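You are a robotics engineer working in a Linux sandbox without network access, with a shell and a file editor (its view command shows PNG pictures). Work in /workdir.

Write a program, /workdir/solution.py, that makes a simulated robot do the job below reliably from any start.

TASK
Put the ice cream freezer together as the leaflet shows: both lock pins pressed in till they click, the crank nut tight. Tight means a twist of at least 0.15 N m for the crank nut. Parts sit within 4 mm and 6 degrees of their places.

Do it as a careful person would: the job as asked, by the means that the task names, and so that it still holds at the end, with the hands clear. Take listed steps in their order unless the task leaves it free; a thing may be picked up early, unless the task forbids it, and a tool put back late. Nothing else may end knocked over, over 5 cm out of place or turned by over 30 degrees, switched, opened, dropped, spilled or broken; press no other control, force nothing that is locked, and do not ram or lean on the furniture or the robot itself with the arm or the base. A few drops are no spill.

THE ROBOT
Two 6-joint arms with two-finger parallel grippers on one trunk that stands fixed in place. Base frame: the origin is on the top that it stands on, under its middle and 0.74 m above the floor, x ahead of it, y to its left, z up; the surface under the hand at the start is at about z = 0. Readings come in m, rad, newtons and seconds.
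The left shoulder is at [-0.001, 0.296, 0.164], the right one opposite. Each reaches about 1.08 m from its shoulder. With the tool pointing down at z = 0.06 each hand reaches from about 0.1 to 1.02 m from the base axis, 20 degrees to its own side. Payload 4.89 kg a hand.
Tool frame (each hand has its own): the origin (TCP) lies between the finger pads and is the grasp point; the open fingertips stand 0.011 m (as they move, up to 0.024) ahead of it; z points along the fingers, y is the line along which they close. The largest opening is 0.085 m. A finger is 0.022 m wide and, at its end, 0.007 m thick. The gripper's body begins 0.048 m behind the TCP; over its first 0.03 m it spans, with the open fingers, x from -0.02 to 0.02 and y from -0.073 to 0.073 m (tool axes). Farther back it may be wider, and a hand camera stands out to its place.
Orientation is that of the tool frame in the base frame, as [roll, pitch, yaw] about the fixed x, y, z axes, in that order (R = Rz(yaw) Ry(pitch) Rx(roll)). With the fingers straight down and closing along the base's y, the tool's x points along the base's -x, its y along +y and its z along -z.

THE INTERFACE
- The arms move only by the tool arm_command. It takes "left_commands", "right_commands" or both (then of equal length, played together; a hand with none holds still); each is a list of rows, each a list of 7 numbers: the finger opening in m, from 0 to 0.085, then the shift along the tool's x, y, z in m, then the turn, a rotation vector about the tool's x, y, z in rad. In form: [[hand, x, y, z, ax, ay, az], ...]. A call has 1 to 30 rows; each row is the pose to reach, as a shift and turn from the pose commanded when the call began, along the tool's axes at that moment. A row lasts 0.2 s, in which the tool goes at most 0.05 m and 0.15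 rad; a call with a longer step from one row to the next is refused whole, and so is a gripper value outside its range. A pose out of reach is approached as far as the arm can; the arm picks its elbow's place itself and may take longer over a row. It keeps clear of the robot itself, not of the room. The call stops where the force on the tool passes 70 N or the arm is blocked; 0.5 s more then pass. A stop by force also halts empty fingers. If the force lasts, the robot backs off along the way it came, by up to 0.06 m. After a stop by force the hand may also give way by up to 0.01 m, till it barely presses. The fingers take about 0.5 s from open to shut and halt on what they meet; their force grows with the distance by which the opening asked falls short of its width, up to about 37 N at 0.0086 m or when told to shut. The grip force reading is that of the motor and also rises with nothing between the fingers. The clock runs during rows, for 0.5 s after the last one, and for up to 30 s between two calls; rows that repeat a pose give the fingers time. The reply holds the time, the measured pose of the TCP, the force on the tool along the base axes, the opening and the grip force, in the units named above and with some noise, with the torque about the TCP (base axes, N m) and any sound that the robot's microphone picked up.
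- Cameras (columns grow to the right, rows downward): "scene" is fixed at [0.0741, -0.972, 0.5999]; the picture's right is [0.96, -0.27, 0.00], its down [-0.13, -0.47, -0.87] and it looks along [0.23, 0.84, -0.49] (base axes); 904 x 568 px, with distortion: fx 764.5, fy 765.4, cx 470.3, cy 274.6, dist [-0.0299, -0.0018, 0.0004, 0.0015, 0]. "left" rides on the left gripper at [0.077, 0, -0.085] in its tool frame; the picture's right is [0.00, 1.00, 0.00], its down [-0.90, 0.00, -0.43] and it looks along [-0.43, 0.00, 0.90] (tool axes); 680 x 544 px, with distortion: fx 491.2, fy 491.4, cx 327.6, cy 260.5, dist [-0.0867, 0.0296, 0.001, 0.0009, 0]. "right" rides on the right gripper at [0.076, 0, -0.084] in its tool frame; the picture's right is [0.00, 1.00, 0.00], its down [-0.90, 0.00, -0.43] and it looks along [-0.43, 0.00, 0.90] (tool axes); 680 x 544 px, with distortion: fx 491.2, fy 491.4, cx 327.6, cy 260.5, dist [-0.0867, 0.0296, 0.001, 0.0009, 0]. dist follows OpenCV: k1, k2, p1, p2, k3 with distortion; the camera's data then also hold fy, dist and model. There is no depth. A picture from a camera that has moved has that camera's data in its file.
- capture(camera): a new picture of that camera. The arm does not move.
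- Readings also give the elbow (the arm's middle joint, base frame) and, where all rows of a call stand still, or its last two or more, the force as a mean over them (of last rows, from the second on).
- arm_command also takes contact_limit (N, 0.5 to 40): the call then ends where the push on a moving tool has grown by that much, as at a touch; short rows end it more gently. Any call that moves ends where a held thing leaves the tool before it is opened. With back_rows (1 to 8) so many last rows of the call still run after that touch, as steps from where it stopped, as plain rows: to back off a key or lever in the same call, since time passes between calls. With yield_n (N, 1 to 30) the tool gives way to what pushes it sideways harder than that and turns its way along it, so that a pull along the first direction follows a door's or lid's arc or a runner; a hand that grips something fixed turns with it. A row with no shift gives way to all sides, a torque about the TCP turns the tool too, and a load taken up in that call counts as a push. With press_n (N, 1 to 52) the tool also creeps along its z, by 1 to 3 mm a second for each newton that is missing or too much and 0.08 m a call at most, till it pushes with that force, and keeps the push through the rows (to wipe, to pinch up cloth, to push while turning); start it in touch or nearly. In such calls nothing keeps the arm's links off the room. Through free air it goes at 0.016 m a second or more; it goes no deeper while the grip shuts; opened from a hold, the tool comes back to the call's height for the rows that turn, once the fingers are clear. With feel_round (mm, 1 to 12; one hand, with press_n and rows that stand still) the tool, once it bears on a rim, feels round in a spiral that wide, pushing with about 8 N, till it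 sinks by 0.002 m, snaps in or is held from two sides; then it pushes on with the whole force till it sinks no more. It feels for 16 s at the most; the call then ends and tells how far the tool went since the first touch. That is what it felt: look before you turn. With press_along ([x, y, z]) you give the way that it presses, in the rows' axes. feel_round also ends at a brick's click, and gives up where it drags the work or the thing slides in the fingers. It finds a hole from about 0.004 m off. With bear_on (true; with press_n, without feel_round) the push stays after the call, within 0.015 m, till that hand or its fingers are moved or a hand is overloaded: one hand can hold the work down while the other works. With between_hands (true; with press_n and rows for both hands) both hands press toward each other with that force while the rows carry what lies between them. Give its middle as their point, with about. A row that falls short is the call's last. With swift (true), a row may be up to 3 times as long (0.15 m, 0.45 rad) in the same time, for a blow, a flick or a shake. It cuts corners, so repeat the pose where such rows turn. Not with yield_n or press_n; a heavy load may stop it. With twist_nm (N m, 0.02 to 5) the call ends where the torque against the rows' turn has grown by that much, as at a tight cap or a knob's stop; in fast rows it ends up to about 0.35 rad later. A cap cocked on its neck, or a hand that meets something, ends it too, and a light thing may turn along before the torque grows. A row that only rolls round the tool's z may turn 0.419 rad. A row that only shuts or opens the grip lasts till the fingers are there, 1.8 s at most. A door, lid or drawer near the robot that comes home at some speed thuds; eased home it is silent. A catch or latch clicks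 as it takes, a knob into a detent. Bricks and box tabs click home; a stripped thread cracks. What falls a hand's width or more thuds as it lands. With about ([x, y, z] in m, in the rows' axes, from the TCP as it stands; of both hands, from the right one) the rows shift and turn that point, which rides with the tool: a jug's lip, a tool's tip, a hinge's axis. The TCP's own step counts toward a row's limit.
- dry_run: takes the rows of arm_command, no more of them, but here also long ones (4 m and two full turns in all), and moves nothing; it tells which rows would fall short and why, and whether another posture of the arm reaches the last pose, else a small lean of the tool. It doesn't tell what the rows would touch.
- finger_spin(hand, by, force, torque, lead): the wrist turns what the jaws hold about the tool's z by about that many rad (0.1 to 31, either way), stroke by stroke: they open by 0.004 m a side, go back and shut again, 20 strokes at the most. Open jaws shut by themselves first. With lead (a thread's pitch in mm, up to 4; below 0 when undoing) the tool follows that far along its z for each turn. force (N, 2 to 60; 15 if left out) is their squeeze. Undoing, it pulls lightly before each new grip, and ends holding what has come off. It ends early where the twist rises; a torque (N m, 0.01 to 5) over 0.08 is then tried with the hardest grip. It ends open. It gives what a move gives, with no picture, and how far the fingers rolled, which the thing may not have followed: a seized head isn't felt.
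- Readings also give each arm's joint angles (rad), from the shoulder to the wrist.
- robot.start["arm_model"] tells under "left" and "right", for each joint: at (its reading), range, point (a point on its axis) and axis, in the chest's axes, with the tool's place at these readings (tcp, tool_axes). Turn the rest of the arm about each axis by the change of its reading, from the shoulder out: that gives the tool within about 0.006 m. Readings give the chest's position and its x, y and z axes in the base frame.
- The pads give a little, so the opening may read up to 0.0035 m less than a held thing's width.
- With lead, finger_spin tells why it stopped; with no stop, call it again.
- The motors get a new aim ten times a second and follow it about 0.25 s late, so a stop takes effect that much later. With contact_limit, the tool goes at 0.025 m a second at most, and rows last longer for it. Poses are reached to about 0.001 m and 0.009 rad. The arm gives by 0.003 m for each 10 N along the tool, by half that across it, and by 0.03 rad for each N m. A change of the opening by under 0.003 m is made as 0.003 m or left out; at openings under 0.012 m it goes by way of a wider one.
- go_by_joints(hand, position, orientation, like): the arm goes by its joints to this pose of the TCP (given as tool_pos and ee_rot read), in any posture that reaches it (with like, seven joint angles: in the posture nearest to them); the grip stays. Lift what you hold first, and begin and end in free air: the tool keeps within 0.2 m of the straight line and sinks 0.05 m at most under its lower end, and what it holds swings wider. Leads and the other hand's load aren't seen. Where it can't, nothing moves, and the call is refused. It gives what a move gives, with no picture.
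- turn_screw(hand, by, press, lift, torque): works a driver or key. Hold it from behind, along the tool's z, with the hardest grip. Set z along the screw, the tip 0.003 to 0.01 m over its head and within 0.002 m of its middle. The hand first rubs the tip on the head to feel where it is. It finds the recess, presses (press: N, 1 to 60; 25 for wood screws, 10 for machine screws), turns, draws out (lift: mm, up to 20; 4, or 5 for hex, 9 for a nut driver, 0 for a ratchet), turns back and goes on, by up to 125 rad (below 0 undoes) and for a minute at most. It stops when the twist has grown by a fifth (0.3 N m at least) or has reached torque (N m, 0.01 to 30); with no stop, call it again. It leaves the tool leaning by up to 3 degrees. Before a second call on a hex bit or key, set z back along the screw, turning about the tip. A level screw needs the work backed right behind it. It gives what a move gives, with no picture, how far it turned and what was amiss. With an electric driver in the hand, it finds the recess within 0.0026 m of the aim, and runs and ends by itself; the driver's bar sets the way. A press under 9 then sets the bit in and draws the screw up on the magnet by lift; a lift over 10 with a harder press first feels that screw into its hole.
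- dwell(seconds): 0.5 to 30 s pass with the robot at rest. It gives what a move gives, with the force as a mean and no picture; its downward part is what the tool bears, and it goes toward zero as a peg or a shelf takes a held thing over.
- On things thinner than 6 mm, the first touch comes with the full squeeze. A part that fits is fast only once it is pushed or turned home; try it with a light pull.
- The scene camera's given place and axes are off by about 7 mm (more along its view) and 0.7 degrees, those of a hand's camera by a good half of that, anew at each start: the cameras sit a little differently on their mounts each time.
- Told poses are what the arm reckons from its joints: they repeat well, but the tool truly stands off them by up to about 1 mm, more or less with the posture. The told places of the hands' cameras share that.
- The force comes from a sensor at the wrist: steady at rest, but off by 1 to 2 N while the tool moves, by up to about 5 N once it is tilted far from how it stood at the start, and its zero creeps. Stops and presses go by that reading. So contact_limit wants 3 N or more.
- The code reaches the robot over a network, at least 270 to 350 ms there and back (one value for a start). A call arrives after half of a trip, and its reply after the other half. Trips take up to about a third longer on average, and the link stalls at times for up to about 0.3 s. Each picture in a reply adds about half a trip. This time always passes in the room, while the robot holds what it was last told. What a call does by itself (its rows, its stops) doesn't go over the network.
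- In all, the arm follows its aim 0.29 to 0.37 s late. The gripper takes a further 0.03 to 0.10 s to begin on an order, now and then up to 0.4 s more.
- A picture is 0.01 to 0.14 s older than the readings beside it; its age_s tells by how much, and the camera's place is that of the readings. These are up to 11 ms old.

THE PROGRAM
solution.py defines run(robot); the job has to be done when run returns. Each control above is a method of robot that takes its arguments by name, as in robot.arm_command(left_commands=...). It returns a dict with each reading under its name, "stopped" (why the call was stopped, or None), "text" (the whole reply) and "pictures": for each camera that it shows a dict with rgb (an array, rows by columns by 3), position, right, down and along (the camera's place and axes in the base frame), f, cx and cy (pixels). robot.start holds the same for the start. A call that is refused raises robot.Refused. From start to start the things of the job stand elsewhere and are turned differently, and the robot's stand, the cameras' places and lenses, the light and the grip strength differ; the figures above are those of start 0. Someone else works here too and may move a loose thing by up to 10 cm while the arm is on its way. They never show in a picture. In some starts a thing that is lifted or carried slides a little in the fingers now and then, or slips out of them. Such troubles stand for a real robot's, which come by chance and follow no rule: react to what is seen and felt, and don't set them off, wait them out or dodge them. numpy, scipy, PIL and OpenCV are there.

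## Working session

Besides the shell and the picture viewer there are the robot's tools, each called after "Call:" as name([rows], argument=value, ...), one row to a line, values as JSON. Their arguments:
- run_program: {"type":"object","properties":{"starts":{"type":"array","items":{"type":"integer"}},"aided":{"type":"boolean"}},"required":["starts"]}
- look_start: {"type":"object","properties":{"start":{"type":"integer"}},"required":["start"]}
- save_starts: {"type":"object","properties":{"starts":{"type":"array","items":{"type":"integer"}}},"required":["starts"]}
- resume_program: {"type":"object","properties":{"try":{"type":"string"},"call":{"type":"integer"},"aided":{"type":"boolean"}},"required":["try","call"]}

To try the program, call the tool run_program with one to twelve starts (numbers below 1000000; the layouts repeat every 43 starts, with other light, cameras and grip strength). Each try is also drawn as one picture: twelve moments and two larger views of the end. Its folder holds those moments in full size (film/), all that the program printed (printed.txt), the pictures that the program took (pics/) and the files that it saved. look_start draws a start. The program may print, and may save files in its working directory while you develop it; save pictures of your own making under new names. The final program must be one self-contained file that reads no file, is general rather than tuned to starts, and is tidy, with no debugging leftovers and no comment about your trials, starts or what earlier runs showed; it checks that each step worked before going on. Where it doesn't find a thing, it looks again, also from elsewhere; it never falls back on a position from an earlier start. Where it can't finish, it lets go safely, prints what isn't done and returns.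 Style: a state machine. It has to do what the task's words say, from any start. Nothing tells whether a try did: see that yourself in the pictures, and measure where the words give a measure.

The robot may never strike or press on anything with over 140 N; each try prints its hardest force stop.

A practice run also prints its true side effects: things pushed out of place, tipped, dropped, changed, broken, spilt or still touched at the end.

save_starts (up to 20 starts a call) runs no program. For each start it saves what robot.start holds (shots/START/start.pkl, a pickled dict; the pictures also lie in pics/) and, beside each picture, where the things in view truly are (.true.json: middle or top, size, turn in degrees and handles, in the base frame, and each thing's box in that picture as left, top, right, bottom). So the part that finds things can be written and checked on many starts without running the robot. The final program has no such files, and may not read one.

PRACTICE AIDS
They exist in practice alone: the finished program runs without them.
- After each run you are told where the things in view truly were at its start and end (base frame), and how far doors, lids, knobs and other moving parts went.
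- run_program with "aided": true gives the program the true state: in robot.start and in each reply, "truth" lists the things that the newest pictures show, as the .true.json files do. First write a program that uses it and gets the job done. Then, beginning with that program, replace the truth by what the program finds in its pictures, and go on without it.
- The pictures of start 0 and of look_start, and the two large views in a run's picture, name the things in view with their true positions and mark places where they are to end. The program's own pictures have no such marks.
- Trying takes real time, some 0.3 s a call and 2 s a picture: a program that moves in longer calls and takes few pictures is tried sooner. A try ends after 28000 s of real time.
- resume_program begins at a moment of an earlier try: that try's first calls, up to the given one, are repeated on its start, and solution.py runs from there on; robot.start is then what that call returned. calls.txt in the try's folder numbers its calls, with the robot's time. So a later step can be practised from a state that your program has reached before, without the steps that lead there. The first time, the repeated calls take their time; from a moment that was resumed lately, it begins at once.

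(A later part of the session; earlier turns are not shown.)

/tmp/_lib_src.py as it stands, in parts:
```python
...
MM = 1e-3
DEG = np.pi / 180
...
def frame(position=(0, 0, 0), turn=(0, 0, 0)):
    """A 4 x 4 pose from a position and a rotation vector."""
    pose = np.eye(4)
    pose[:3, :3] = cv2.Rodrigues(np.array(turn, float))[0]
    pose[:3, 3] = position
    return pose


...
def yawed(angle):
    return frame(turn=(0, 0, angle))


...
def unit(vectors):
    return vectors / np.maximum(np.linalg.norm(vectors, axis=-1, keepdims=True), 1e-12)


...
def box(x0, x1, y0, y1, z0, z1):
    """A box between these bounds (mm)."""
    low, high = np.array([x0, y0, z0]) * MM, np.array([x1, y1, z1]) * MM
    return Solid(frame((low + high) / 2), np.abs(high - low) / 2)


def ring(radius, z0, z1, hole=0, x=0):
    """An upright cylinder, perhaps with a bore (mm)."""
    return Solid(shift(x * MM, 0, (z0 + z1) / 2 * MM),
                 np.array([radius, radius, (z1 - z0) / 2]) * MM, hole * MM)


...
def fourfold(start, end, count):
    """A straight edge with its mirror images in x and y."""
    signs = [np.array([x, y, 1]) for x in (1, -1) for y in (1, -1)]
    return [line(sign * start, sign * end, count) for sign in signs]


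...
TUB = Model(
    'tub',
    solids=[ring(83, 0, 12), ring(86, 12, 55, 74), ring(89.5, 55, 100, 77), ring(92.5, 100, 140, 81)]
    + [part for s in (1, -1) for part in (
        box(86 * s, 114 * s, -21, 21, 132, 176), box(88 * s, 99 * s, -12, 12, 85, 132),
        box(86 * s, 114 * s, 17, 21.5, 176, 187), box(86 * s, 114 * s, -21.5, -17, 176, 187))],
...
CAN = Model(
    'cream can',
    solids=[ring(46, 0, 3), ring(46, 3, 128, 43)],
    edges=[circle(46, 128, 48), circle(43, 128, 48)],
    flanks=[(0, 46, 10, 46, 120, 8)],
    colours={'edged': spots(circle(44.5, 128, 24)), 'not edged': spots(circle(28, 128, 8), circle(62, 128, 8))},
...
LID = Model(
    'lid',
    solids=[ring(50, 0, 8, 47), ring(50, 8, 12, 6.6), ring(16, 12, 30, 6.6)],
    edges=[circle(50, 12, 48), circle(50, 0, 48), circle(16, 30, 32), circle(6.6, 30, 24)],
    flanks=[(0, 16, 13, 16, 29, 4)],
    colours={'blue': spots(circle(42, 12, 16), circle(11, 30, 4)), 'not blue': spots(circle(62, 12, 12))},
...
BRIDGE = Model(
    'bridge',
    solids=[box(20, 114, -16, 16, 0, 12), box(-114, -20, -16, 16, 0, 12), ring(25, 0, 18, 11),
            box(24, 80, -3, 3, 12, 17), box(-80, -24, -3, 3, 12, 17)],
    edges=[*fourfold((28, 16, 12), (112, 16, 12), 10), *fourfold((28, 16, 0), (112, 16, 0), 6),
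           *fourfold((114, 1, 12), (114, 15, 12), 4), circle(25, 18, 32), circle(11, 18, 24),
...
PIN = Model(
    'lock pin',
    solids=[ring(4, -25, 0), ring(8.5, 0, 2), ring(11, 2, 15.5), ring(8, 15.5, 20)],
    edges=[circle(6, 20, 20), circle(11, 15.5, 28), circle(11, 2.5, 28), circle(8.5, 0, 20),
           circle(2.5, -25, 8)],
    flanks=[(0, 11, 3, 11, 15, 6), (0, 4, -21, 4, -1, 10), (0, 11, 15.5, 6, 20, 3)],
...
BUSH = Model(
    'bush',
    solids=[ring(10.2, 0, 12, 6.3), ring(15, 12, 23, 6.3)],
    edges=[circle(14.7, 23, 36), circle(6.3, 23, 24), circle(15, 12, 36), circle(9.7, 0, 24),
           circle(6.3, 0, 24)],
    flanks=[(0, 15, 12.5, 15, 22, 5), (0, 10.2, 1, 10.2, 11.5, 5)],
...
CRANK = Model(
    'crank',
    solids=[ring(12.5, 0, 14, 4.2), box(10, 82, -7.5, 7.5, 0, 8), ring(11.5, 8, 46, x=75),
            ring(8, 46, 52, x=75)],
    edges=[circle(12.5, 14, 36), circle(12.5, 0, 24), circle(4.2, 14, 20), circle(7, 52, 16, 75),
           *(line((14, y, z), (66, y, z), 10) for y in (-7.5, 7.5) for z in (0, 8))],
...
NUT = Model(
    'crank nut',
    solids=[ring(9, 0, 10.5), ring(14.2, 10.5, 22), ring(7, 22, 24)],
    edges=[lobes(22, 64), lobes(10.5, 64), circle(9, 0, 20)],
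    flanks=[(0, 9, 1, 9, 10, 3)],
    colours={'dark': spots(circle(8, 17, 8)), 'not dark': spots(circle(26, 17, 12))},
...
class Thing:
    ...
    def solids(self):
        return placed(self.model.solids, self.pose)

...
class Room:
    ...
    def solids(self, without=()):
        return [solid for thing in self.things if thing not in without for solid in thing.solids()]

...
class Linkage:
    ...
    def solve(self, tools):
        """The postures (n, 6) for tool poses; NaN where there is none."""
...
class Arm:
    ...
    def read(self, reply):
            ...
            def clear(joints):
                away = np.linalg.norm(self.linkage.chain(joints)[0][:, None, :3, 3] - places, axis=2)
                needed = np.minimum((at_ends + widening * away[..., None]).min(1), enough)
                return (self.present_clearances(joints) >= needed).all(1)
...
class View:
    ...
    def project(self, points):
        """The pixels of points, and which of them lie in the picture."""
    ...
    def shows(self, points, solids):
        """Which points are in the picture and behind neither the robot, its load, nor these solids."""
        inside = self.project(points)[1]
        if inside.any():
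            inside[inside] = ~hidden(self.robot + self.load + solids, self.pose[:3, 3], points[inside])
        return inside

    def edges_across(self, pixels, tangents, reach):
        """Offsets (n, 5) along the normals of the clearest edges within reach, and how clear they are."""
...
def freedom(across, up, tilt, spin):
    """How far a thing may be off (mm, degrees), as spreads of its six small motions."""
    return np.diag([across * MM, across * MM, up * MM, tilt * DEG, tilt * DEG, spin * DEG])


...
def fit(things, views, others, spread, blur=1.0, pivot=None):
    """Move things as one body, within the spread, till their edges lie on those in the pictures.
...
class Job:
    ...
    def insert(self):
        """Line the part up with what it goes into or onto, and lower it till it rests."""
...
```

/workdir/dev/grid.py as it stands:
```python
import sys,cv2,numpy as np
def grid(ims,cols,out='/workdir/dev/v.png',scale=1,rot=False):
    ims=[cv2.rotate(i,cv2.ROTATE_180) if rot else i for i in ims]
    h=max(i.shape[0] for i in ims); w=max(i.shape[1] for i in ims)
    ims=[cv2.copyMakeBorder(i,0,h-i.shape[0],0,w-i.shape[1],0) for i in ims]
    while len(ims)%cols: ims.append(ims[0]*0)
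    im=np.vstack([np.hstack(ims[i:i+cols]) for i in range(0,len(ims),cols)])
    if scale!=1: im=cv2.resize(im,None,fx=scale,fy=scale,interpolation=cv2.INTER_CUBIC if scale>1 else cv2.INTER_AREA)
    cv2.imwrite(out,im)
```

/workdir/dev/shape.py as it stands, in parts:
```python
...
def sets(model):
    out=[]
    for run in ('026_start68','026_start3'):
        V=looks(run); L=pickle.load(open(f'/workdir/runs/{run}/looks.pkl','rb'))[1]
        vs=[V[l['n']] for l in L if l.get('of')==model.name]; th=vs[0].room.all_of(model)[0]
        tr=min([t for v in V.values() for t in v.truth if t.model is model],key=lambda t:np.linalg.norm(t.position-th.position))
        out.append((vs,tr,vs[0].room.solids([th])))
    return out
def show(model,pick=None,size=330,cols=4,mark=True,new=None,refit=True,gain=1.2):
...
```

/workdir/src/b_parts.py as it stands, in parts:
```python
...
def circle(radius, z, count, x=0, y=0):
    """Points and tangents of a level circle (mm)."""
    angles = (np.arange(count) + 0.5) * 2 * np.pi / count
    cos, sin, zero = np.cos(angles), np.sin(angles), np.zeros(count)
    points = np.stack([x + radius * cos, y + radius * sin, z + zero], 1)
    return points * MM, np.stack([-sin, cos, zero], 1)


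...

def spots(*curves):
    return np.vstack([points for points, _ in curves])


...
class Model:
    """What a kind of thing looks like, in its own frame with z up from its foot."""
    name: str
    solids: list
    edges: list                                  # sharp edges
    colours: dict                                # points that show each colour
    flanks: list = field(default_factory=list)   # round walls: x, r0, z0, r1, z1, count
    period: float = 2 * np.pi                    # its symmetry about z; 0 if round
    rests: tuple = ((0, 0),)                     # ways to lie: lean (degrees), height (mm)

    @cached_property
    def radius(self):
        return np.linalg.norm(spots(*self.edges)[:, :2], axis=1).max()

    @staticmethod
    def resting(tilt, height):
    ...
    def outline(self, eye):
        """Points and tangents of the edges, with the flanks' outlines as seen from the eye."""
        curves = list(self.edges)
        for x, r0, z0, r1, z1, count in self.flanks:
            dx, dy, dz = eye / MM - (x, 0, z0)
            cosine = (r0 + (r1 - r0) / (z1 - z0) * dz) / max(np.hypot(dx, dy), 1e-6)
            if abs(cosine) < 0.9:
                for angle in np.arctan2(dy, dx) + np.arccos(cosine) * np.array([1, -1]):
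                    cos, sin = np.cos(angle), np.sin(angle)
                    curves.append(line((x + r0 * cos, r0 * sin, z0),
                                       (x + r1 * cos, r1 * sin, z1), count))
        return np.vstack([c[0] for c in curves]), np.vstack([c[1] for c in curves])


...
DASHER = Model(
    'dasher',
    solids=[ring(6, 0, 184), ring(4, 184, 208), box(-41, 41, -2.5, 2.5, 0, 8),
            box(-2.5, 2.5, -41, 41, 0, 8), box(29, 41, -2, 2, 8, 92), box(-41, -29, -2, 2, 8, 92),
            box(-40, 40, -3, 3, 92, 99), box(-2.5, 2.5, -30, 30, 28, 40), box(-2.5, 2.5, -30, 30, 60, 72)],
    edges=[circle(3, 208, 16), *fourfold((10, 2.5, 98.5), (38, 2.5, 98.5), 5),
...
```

View /workdir/dev/v.png

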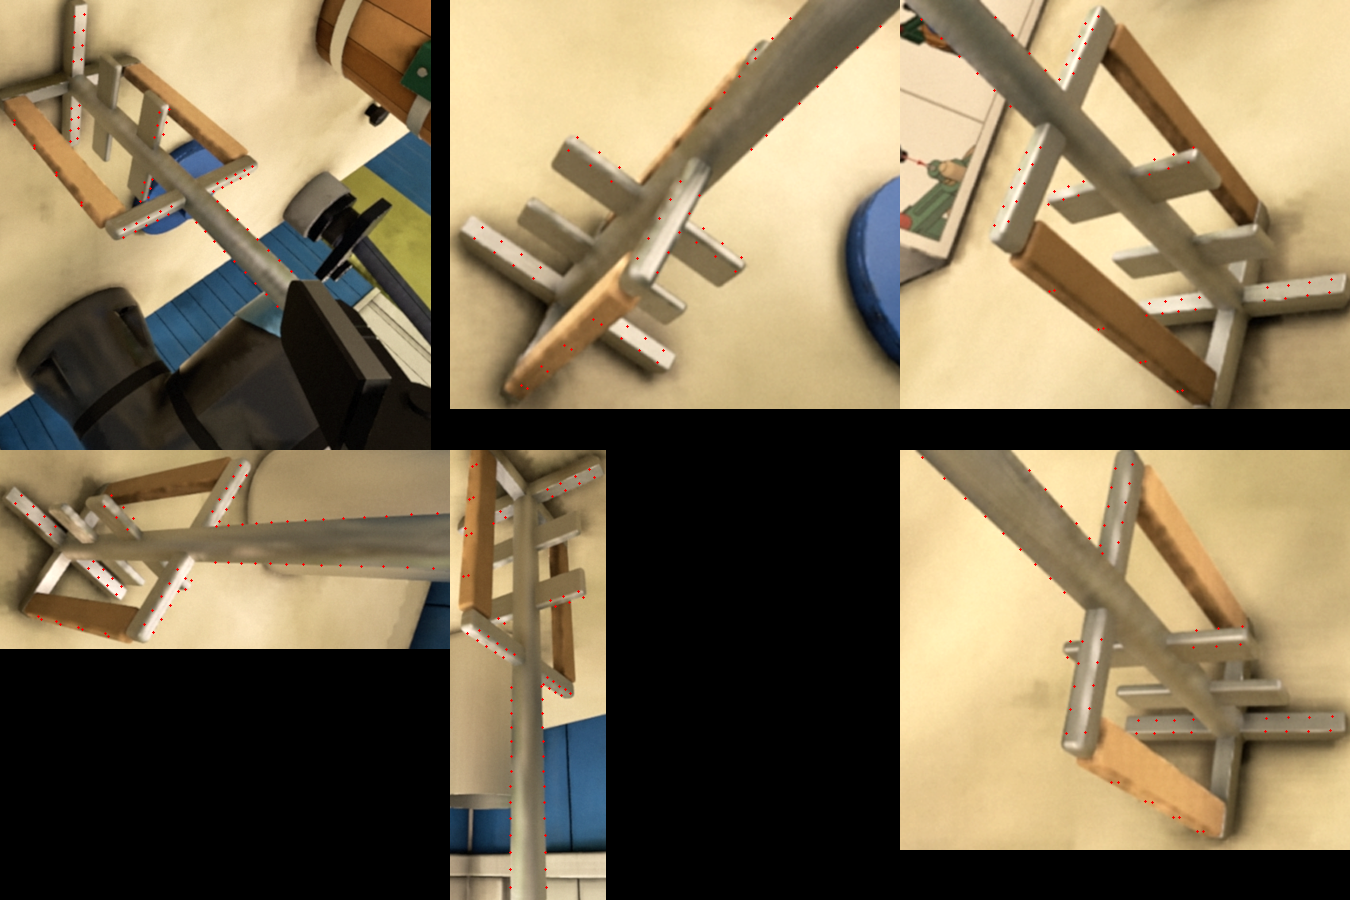

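```bash
cd /workdir && python - <<'EOF'
p='src/b_parts.py'; s=open(p).read()
s=s.replace('''    period: float = 2 * np.pi                    # its symmetry''','''    bars: list = field(default_factory=list)     # boxes with rounded edges
    period: float = 2 * np.pi                    # its symmetry''')
s=s.replace('''        """Points and tangents of the edges, with the flanks' outlines as seen from the eye."""
        curves = list(self.edges)
''','''        """Points and tangents of the edges, with the outlines of flanks and bars as seen from the eye."""
        curves = self.edges + [silhouette(bar, eye) for bar in self.bars]
''')
s=s.replace('''def spots(''','''def silhouette(bar, eye, rounding=0.8 * MM):
    """Points and tangents of the outline that an unturned box with rounded edges shows to the eye."""
    middle, half = bar.pose[:3, 3], bar.half - rounding
    points, tangents = [np.empty((0, 3))], [np.empty((0, 3))]
    for axis, signs in itertools.product(range(3), itertools.product((1, -1), repeat=2)):
        outward, tangent = np.insert(signs, axis, 0), np.eye(3)[axis]
        sight = eye - middle - outward * half
        if np.delete(sight * outward, axis).prod() < 0:
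            normal = unit(np.cross(tangent, sight))
            count = int(np.sqrt(half[axis] / MM) * 1.3)
            along = (2 * np.arange(count)[:, None] + 1 - count) / count * half[axis] * tangent
            points.append(middle + outward * half + np.sign(normal @ outward) * rounding * normal + along)
            tangents.append(np.tile(tangent, (count, 1)))
    return np.vstack(points), np.vstack(tangents)


def spots(''')
open(p,'w').write(s)
EOF
cat >> dev/shape.py <<'EOF'

def tune(model,make,P,sig=1.0,rounds=(3,2,1.5,1,.8,.7,.7),fixed=()):
    names=[k for k in P if k not in fixed]; P=dict(P); P0=dict(P); S=[]
    for vs,tr,others in sets(model):
        th=Thing(make(**P),tr.pose.copy()); fit([th],vs,others,freedom(.5,.02,.01,.4))
        S+=[[v,th.pose.copy(),others,np.zeros(4)] for v in vs]
    n=len(names); info=None
    for tol in rounds:
        M=make(**P); Ms=[make(**{**P,k:P[k]+.02}) for k in names]; N=n+4*len(S); H=np.zeros((N,N)); g=np.zeros(N); sc=[]
        for i,(v,pose,others,d) in enumerate(S):
            at=lambda d:frame(d[:3]*MM)@pose@(yawed(d[3]*DEG) if pose[2,2]>.9 else frame(turn=(-d[3]*DEG,0,0)))
            eye=v.pose[:3,3]; th=Thing(M,at(d)); p,t=th.outline(eye); seen=v.shows(p,others+th.solids())
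            if seen.sum()<5: continue
            u=v.project(p)[0]; al=unit(v.project(p+1e-4*t)[0]-u); nr=al[:,::-1]*(1,-1); J=np.zeros((len(p),N))
            for k,th2 in [(k,Thing(m,at(d))) for k,m in enumerate(Ms)]+[(n+4*i+k,Thing(M,at(d+.02*np.eye(4)[k]))) for k in range(4)]:
                p2=th2.outline(eye)[0]
                if len(p2)==len(p): J[:,k]=np.clip(((v.project(p2)[0]-u)*nr).sum(1)/.02,-20,20)
            off,cl=v.edges_across(u[seen],al[seen],3*tol+2); J=J[seen]; w=cl*np.exp(-.5*(off/tol)**2); sc.append((cl*np.exp(-.5*off**2)).max(1).mean()); w/=(w.sum(1,keepdims=True)+.15)*tol**2
            H+=(J.T*w.sum(1))@J; g+=(w*off).sum(1)@J
        pr=np.r_[np.full(n,1/sig**2),np.tile([1/.3**2,1/.3**2,1/.25**2,1/.3**2],len(S))]; x=np.r_[[P[k]-P0[k] for k in names],np.concatenate([s[3] for s in S])]
        st=np.linalg.solve(H+np.diag(pr),g-pr*x); sd=np.sqrt(np.diag(np.linalg.inv(H+np.diag(pr))))
        for k,name in enumerate(names): P[name]+=st[k]
        for i,s in enumerate(S): s[3]+=st[n+4*i:n+4*i+4]
    print(' '.join(f'{k}={P[k]:.1f}({sd[i]:.1f})' for i,k in enumerate(names)),'| share',np.round(np.mean(sc),2),'mean shift',np.mean([s[3] for s in S],0),'sd',np.std([s[3] for s in S],0))
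    return make(**P)
EOF
cat > dev/m_dasher.py <<'EOF'
import sys; sys.path.insert(0,'/workdir/dev')
from shape import *
def make(fl,fw,fh,gl,gw,gh,pl,pw,p0,p1,p2,p3,tl,tw,t0,t1,s0,s1,sw,sz0,sz1,r,sh,r2,r3,top,rs):
    bars=[box(-fl,fl,-fw,fw,0,fh),box(-gw,gw,-gl,gl,0,gh),box(-pw,pw,-pl,pl,p0,p1),box(-pw,pw,-pl,pl,p2,p3),box(-tl,tl,-tw,tw,t0,t1),box(s0,s1,-sw,sw,sz0,sz1),box(-s1,-s0,-sw,sw,sz0,sz1)]
    return Model('dasher',[ring(r,0,sh),ring(r2,sh,top)]+bars,[circle(r3,top,16),circle(rs,sh,16)],DASHER.colours,[(0,r,104,r,182,14),(0,r,10,r,90,6),(0,r2,187,r2,206,8)],bars,np.pi)
P=dict(fl=41,fw=3,fh=8,gl=41,gw=3.5,gh=5,pl=30,pw=1.7,p0=28,p1=40,p2=60,p3=72,tl=40,tw=3,t0=92,t1=99,s0=29,s1=41,sw=2,sz0=8,sz1=92,r=6,sh=184.5,r2=4,r3=3,top=208,rs=5.8)
m=tune(DASHER,make,P,2,(5,4,3,3,2,2,1.5,1.5,1,1,.8,.7,.7))
show(DASHER,[1,2,3,6,8,10],450,3,new=m)
EOF
time python dev/m_dasher.py
```

```text
fl=41.1(0.1) fw=3.4(0.0) fh=9.7(0.2) gl=40.7(0.0) gw=3.3(0.0) gh=9.8(0.1) pl=27.7(0.0) pw=1.9(0.0) p0=28.5(0.1) p1=37.5(0.1) p2=60.5(0.1) p3=72.5(0.1) tl=39.7(0.0) tw=2.6(0.0) t0=92.3(0.1) t1=99.7(0.1) s0=28.9(0.0) s1=41.1(0.0) sw=2.9(0.0) sz0=9.0(0.1) sz1=91.0(0.2) r=5.9(0.0) sh=184.6(0.1) r2=3.9(0.0) r3=3.0(0.0) top=207.6(0.1) rs=5.2(0.0) | share 0.65 mean shift [ 0.06 -0.02  0.02 -0.06] sd [0.25 0.24 0.24 0.39]
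real	0m40.072s
user	1m12.752s
sys	0m0.807s
```

View /workdir/dev/v.png

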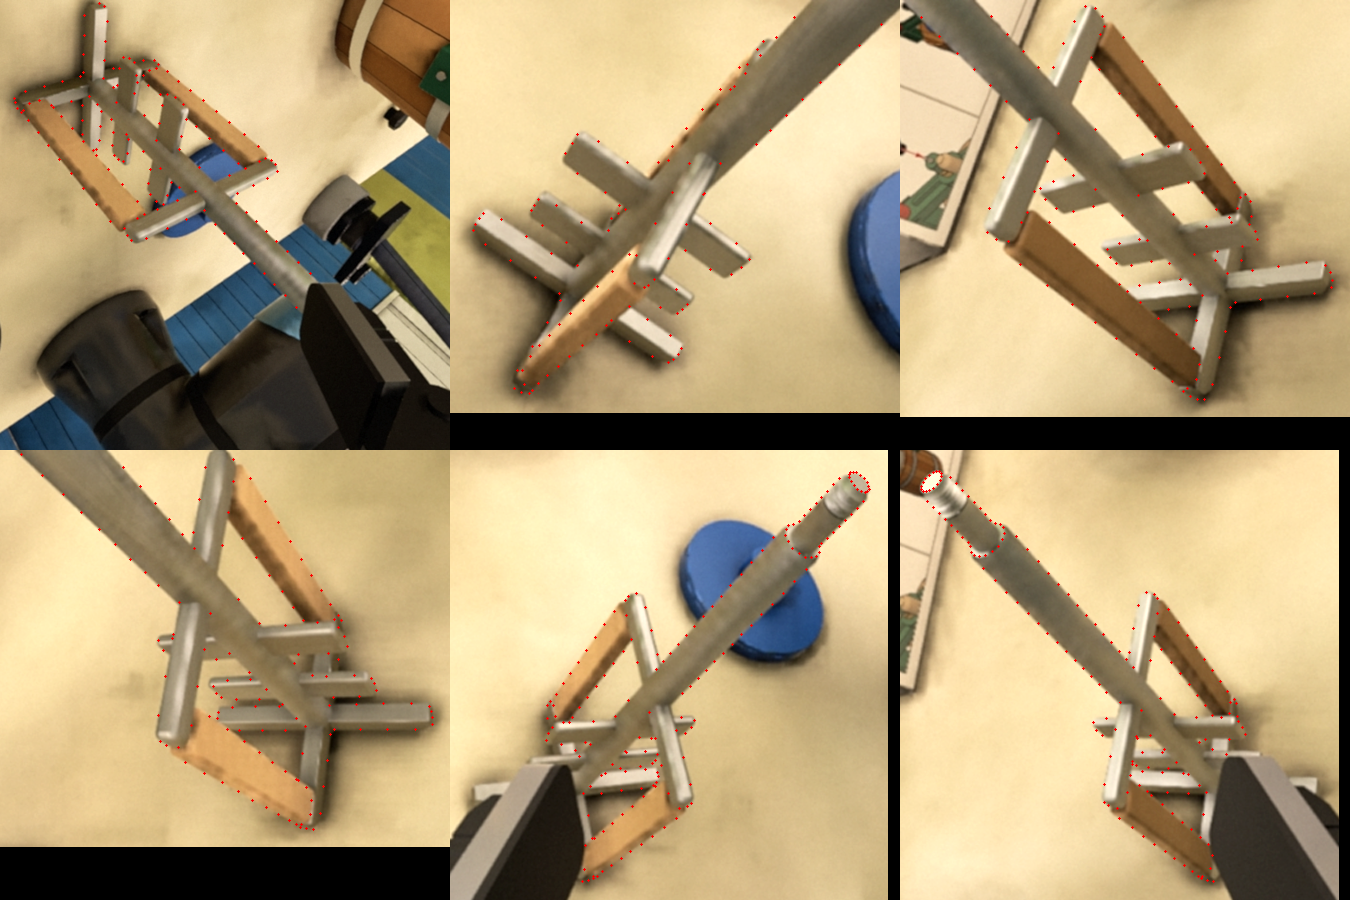

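```bash
cd /workdir && cat > dev/x12.py <<'EOF'
import sys; sys.path.insert(0,'/workdir/dev')
from shape import *
import grid as G
ims=[]
def grid(i,c): ims.extend(i)
import shape; shape.grid=grid
for m,p in ((LID,[0,1,2,7]),(PIN,[0,1,2,3]),(BUSH,[0,1,2,8]),(NUT,[0,1,2,8])): show(m,p,340)
G.grid(ims,4); ims.clear()
for m,p in ((TUB,[0,1,2]),(BRIDGE,[0,1,2]),(CRANK,[0,1,2])): show(m,p,450)
G.grid(ims,3,'/workdir/dev/v2.png')
EOF
python dev/x12.py
```

```text
(no output)
```

View /workdir/dev/v.png

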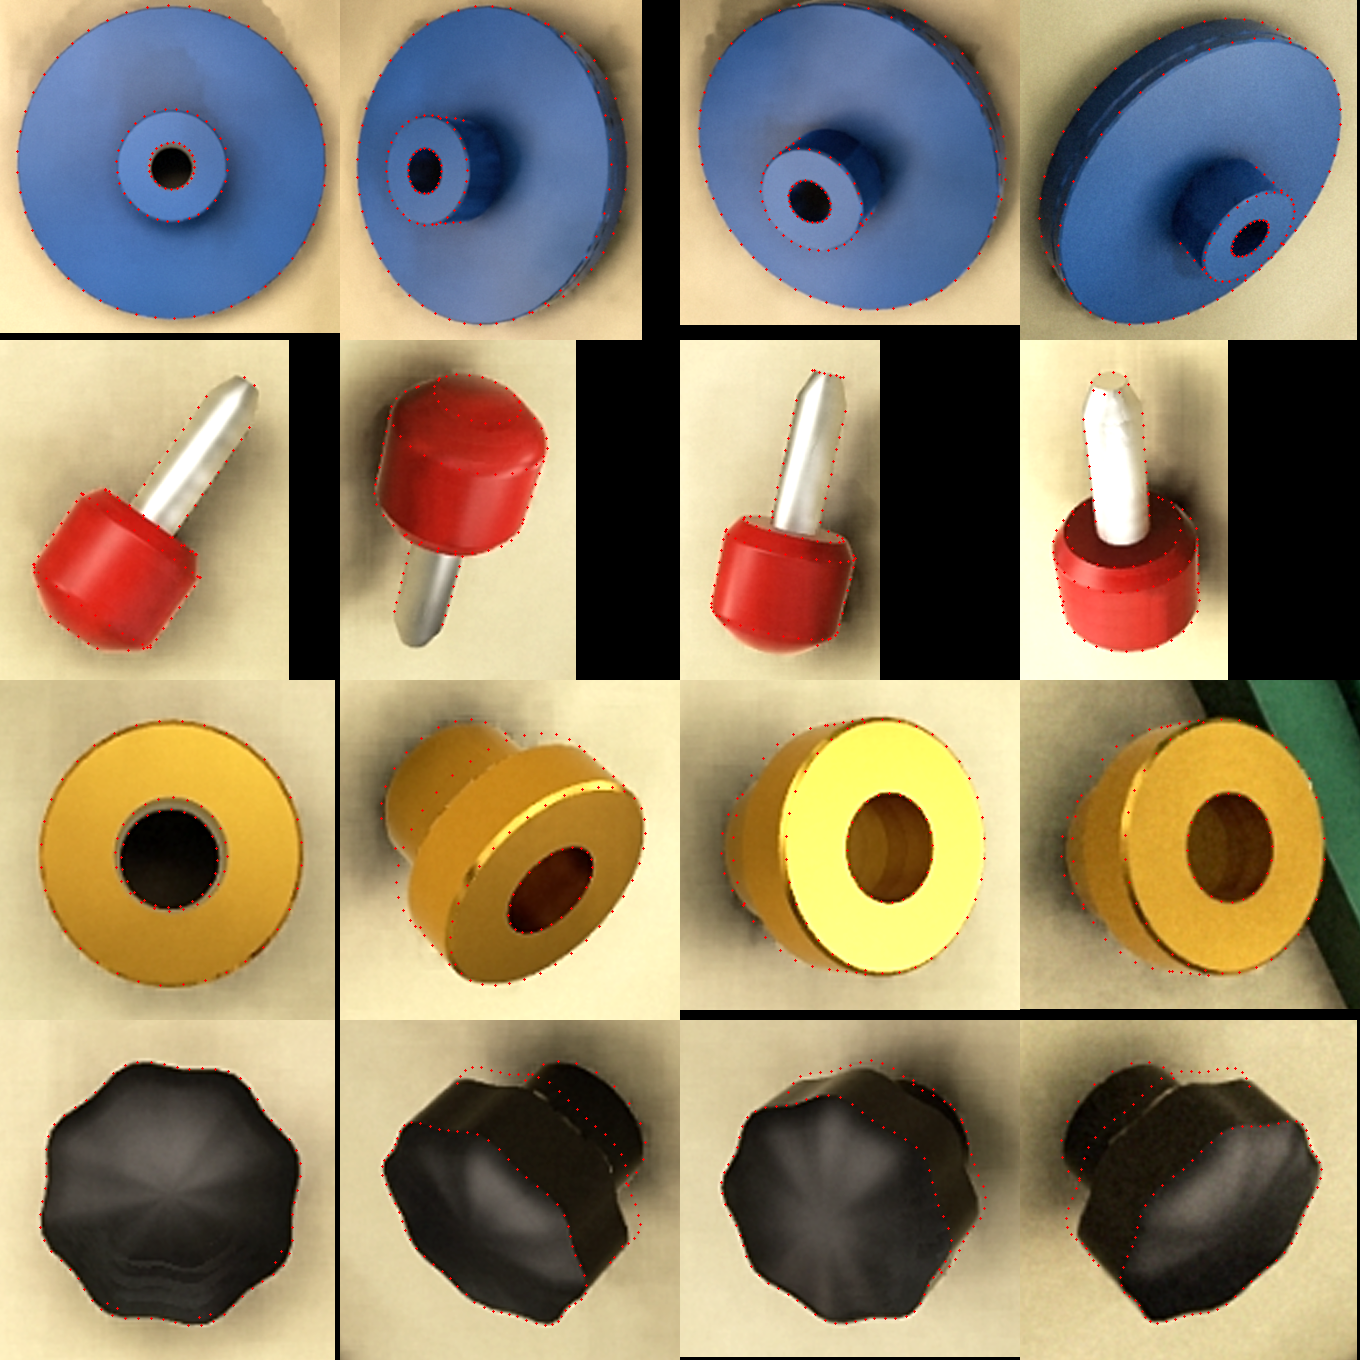

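View /workdir/dev/v2.png

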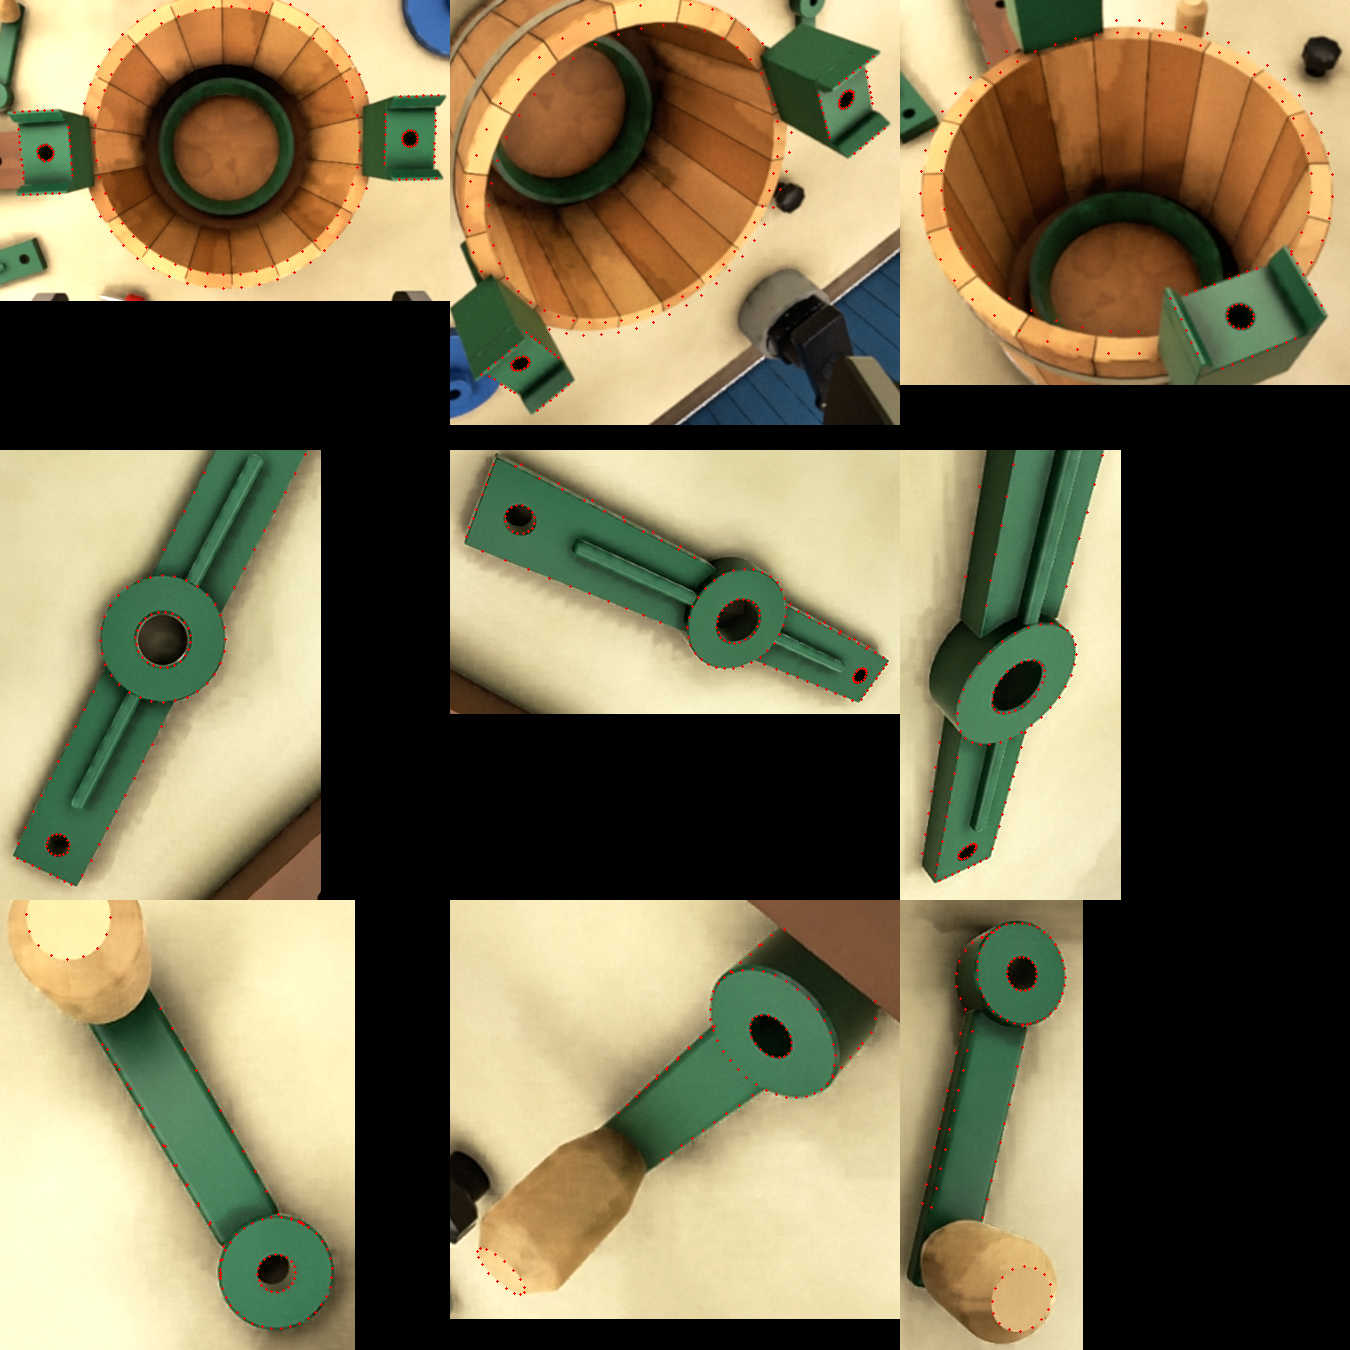

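```bash
cd /workdir && cat > dev/m_all.py <<'EOF'
import sys; sys.path.insert(0,'/workdir/dev')
from shape import *
import shape, grid as G
from dataclasses import replace
ims=[]; shape.grid=lambda i,c: ims.extend(i)
R=(3,2,1.5,1,.8,.7,.7)
def tub(ro,ri,z,h,zl,x0,x1,wy,wz,wx,wi,so,si,sz):
    return replace(TUB,solids=[ring(83,0,12),ring(86,12,55,74),ring(89.5,55,100,77),ring(ro,100,z,ri)]+[p for s in(1,-1) for p in(box(x0*s,x1*s,-20,20,132,zl),box(88*s,99*s,-12,12,85,132),box(x0*s,x1*s,17,wy,176,wz),box(x0*s,x1*s,-wy,-17,176,wz))],
        edges=[circle(ro,z,48),circle(ri,z,48),circle(h,zl,16,100),circle(h,zl,16,-100),*fourfold((x1,1,zl),(x1,15,zl),4),*fourfold((x0,1,zl),(x0,15,zl),4),*fourfold((88,wy,wz),(112,wy,wz),6),circle(so,sz,32)])
def can(ro,ri,z,r):
    return replace(CAN,solids=[ring(46,0,3),ring(ro,3,z,ri)],edges=[circle(ro,z,48),circle(ri,z,48)],flanks=[(0,r,10,r,120,8)])
def lid(r,z,r0,rh,zh,rb):
    return replace(LID,solids=[ring(r0,0,8,47),ring(r,8,z,rb),ring(rh,z,zh,rb)],edges=[circle(r,z,48),circle(r0,0,48),circle(rh,zh,32),circle(rb,zh,24)],flanks=[(0,rh,13,rh,29,4)])
def bridge(w,z,l,rh,zh,rb,rp,xp,w0):
    return replace(BRIDGE,solids=[box(20,l,-w,w,0,z),box(-l,-20,-w,w,0,z),ring(rh,0,zh,rb),box(24,80,-3,3,12,16),box(-80,-24,-3,3,12,16)],edges=[*fourfold((28,w,z),(112,w,z),10),*fourfold((28,w0,0),(112,w0,0),6),*fourfold((l,1,z),(l,15,z),4),circle(rh,zh,32),circle(rb,zh,24),circle(rp,z,16,xp),circle(rp,z,16,-xp)])
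def pin(r,z0,z1,ru,rs,rt,zt,rd,zd,zu):
    return replace(PIN,solids=[ring(rs,-21,0),ring(ru,zu,z0),ring(r,z0,z1),ring(rd,z1,zd)],edges=[circle(rd,zd,20),circle(r,z1,28),circle(r,z0,28),circle(ru,zu,20),circle(rt,zt,8)],flanks=[(0,r,3.5,r,14,6),(0,rs,-20,rs,-1,10),(0,r,z1,rd,zd,3)])
def bush(rt,z,rb,r,zf,r0,rb0,rs):
    return replace(BUSH,solids=[ring(rs,0,zf,rb),ring(r,zf,z,rb)],edges=[circle(rt,z,36),circle(rb,z,24),circle(r,zf,36),circle(r0,0,24),circle(rb0,0,24)],flanks=[(0,r,15,r,22,5),(0,rs,2,rs,13,5)])
def crank(r,z,rb,rk,zk,xk,w,za,zb,k1,k2):
    bars=[box(10,84,-w,w,zb,za)]
    return replace(CRANK,solids=[ring(r,0,z,rb),*bars,ring(11,8,46,x=75),ring(7.5,46,zk,x=75)],edges=[circle(r,z,36),circle(r,0,24),circle(rb,z,20),circle(rk,zk,16,xk)],flanks=[(0,r,1,r,13,4),(xk,k1,20,k2,42,6)],bars=bars)
def lob(z,count,r,a):
    def at(an):
        ra=r-a*np.cos(8*an); return np.stack([ra*np.cos(an),ra*np.sin(an),z+0*an],1)*MM
    an=(np.arange(count)+.5)*2*np.pi/count; return at(an),unit(at(an+.01)-at(an-.01))
def nut(r,a,z0,z1,rs,r0):
    return replace(NUT,solids=[ring(rs,0,z0),ring(13.9,z0,z1),ring(7,z1,24)],edges=[lob(z1,64,r,a),lob(z0,64,r,a),circle(r0,0,20)],flanks=[(0,rs,1,rs,9,3)])
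J={'tub':(TUB,tub,dict(ro=92.3,ri=83,z=136,h=4.4,zl=176,x0=86,x1=114,wy=21.5,wz=187,wx=0,wi=0,so=54,si=0,sz=34),('wx','wi','si')),
'can':(CAN,can,dict(ro=46,ri=43,z=128,r=46),()),'lid':(LID,lid,dict(r=50,z=12,r0=50,rh=16,zh=30,rb=6.6),()),
'bridge':(BRIDGE,bridge,dict(w=16,z=12,l=114,rh=25,zh=18,rb=10.5,rp=5,xp=100,w0=16),()),
'pin':(PIN,pin,dict(r=11,z0=2.5,z1=15,ru=8.5,rs=4,rt=2.2,zt=-25,rd=6,zd=19,zu=0),()),
'bush':(BUSH,bush,dict(rt=14.7,z=23,rb=6.3,r=15,zf=14,r0=9.5,rb0=6.3,rs=10),('rb0',)),
'crank':(CRANK,crank,dict(r=12.5,z=14,rb=4.2,rk=7,zk=52,xk=75,w=7.5,za=8,zb=0,k1=11,k2=11),()),
'nut':(NUT,nut,dict(r=14.45,a=.55,z0=12,z1=22,rs=9,r0=9),())}
for k in sys.argv[2:]:
    m,mk,P,fx=J[k]; print(k,end=': '); new=tune(m,mk,P,1.5,(5,4)*(k=='tub')+R,fx); show(m,[1,2,8,9],340,new=new)
G.grid(ims,4,sys.argv[1])
EOF
export OMP_NUM_THREADS=1 OPENBLAS_NUM_THREADS=1; sed -i 's/p0=28,p1=40/p0=25.5,p1=37.5/; s/^show.*//' dev/m_dasher.py; (python dev/m_all.py dev/v.png tub can lid bridge > /tmp/a.txt 2>&1 & (python dev/m_all.py dev/v2.png pin bush crank nut; python dev/m_dasher.py) > /tmp/b.txt 2>&1; wait); cat /tmp/a.txt /tmp/b.txt
```

```text
tub: ro=93.2(0.0) ri=83.7(0.0) z=134.8(0.1) h=4.5(0.0) zl=175.6(0.1) x0=86.0(0.0) x1=113.7(0.0) wy=21.7(0.0) wz=186.3(0.1) so=57.9(0.1) sz=35.9(0.2) | share 0.8 mean shift [ 0.06 -0.05 -0.   -0.08] sd [0.37 0.36 0.31 0.13]
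can: ro=45.9(0.0) ri=42.6(0.0) z=128.0(0.1) r=45.9(0.0) | share 0.77 mean shift [-0.07  0.   -0.   -0.  ] sd [0.15 0.15 0.34 0.  ]
lid: r=49.9(0.0) z=12.1(0.1) r0=49.8(0.1) rh=15.6(0.0) zh=29.8(0.1) rb=6.6(0.0) | share 0.71 mean shift [0.01 0.   0.1  0.  ] sd [0.28 0.17 0.26 0.  ]
bridge: w=15.9(0.0) z=11.8(0.1) l=113.9(0.1) rh=24.9(0.0) zh=17.3(0.1) rb=10.5(0.0) rp=5.2(0.0) xp=99.9(0.1) w0=15.8(0.1) | share 0.84 mean shift [-0.03  0.22  0.05  0.  ] sd [0.42 0.36 0.48 0.1 ]
pin: r=10.9(0.0) z0=2.7(0.1) z1=15.2(0.1) ru=8.9(0.0) rs=4.0(0.0) rt=2.1(0.0) zt=-25.2(0.1) rd=6.4(0.0) zd=19.4(0.1) zu=-0.2(0.1) | share 0.63 mean shift [ 0.04  0.06  0.04 -0.07] sd [0.28 0.17 0.24 0.13]
bush: rt=14.5(0.0) z=23.0(0.1) rb=6.4(0.0) r=14.9(0.0) zf=14.4(0.1) r0=9.1(0.1) rs=9.6(0.1) | share 0.79 mean shift [ 0.02  0.04  0.1  -0.  ] sd [0.33 0.14 0.22 0.  ]
crank: r=12.6(0.0) z=14.2(0.1) rb=4.2(0.0) rk=7.0(0.0) zk=52.0(0.1) xk=74.9(0.0) w=7.8(0.0) za=8.4(0.1) zb=0.7(0.1) k1=11.4(0.0) k2=11.8(0.0) | share 0.77 mean shift [-0.14  0.1   0.09 -0.  ] sd [0.25 0.19 0.32 0.12]
nut: r=14.4(0.0) a=0.5(0.0) z0=12.9(0.1) z1=21.9(0.1) rs=8.7(0.1) r0=8.7(0.0) | share 0.81 mean shift [-0.09  0.05  0.11  0.04] sd [0.18 0.17 0.22 0.03]
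fl=41.1(0.1) fw=3.3(0.0) fh=9.8(0.2) gl=40.7(0.0) gw=3.3(0.0) gh=9.8(0.1) pl=27.7(0.0) pw=1.9(0.0) p0=28.5(0.1) p1=37.4(0.1) p2=60.5(0.1) p3=70.0(0.1) tl=39.7(0.0) tw=2.6(0.0) t0=92.3(0.1) t1=99.7(0.1) s0=29.2(0.0) s1=40.9(0.0) sw=3.3(0.0) sz0=9.0(0.1) sz1=91.7(0.1) r=5.9(0.0) sh=184.6(0.1) r2=3.9(0.0) r3=3.0(0.0) top=207.6(0.1) rs=5.2(0.0) | share 0.66 mean shift [ 0.07 -0.03  0.02 -0.06] sd [0.25 0.23 0.25 0.49]
```

```bash
cd /workdir && python -c "
import sys; sys.path.insert(0,'dev'); from grid import *
a=cv2.imread('dev/v.png'); b=cv2.imread('dev/v2.png'); print(a.shape,b.shape)
cv2.imwrite('dev/v3.png',np.vstack([a[:340,:1300],a[-340:,:1300],b[340:1020,:1300]]))"
```

```text
(1360, 1360, 3) (1360, 1360, 3)
```

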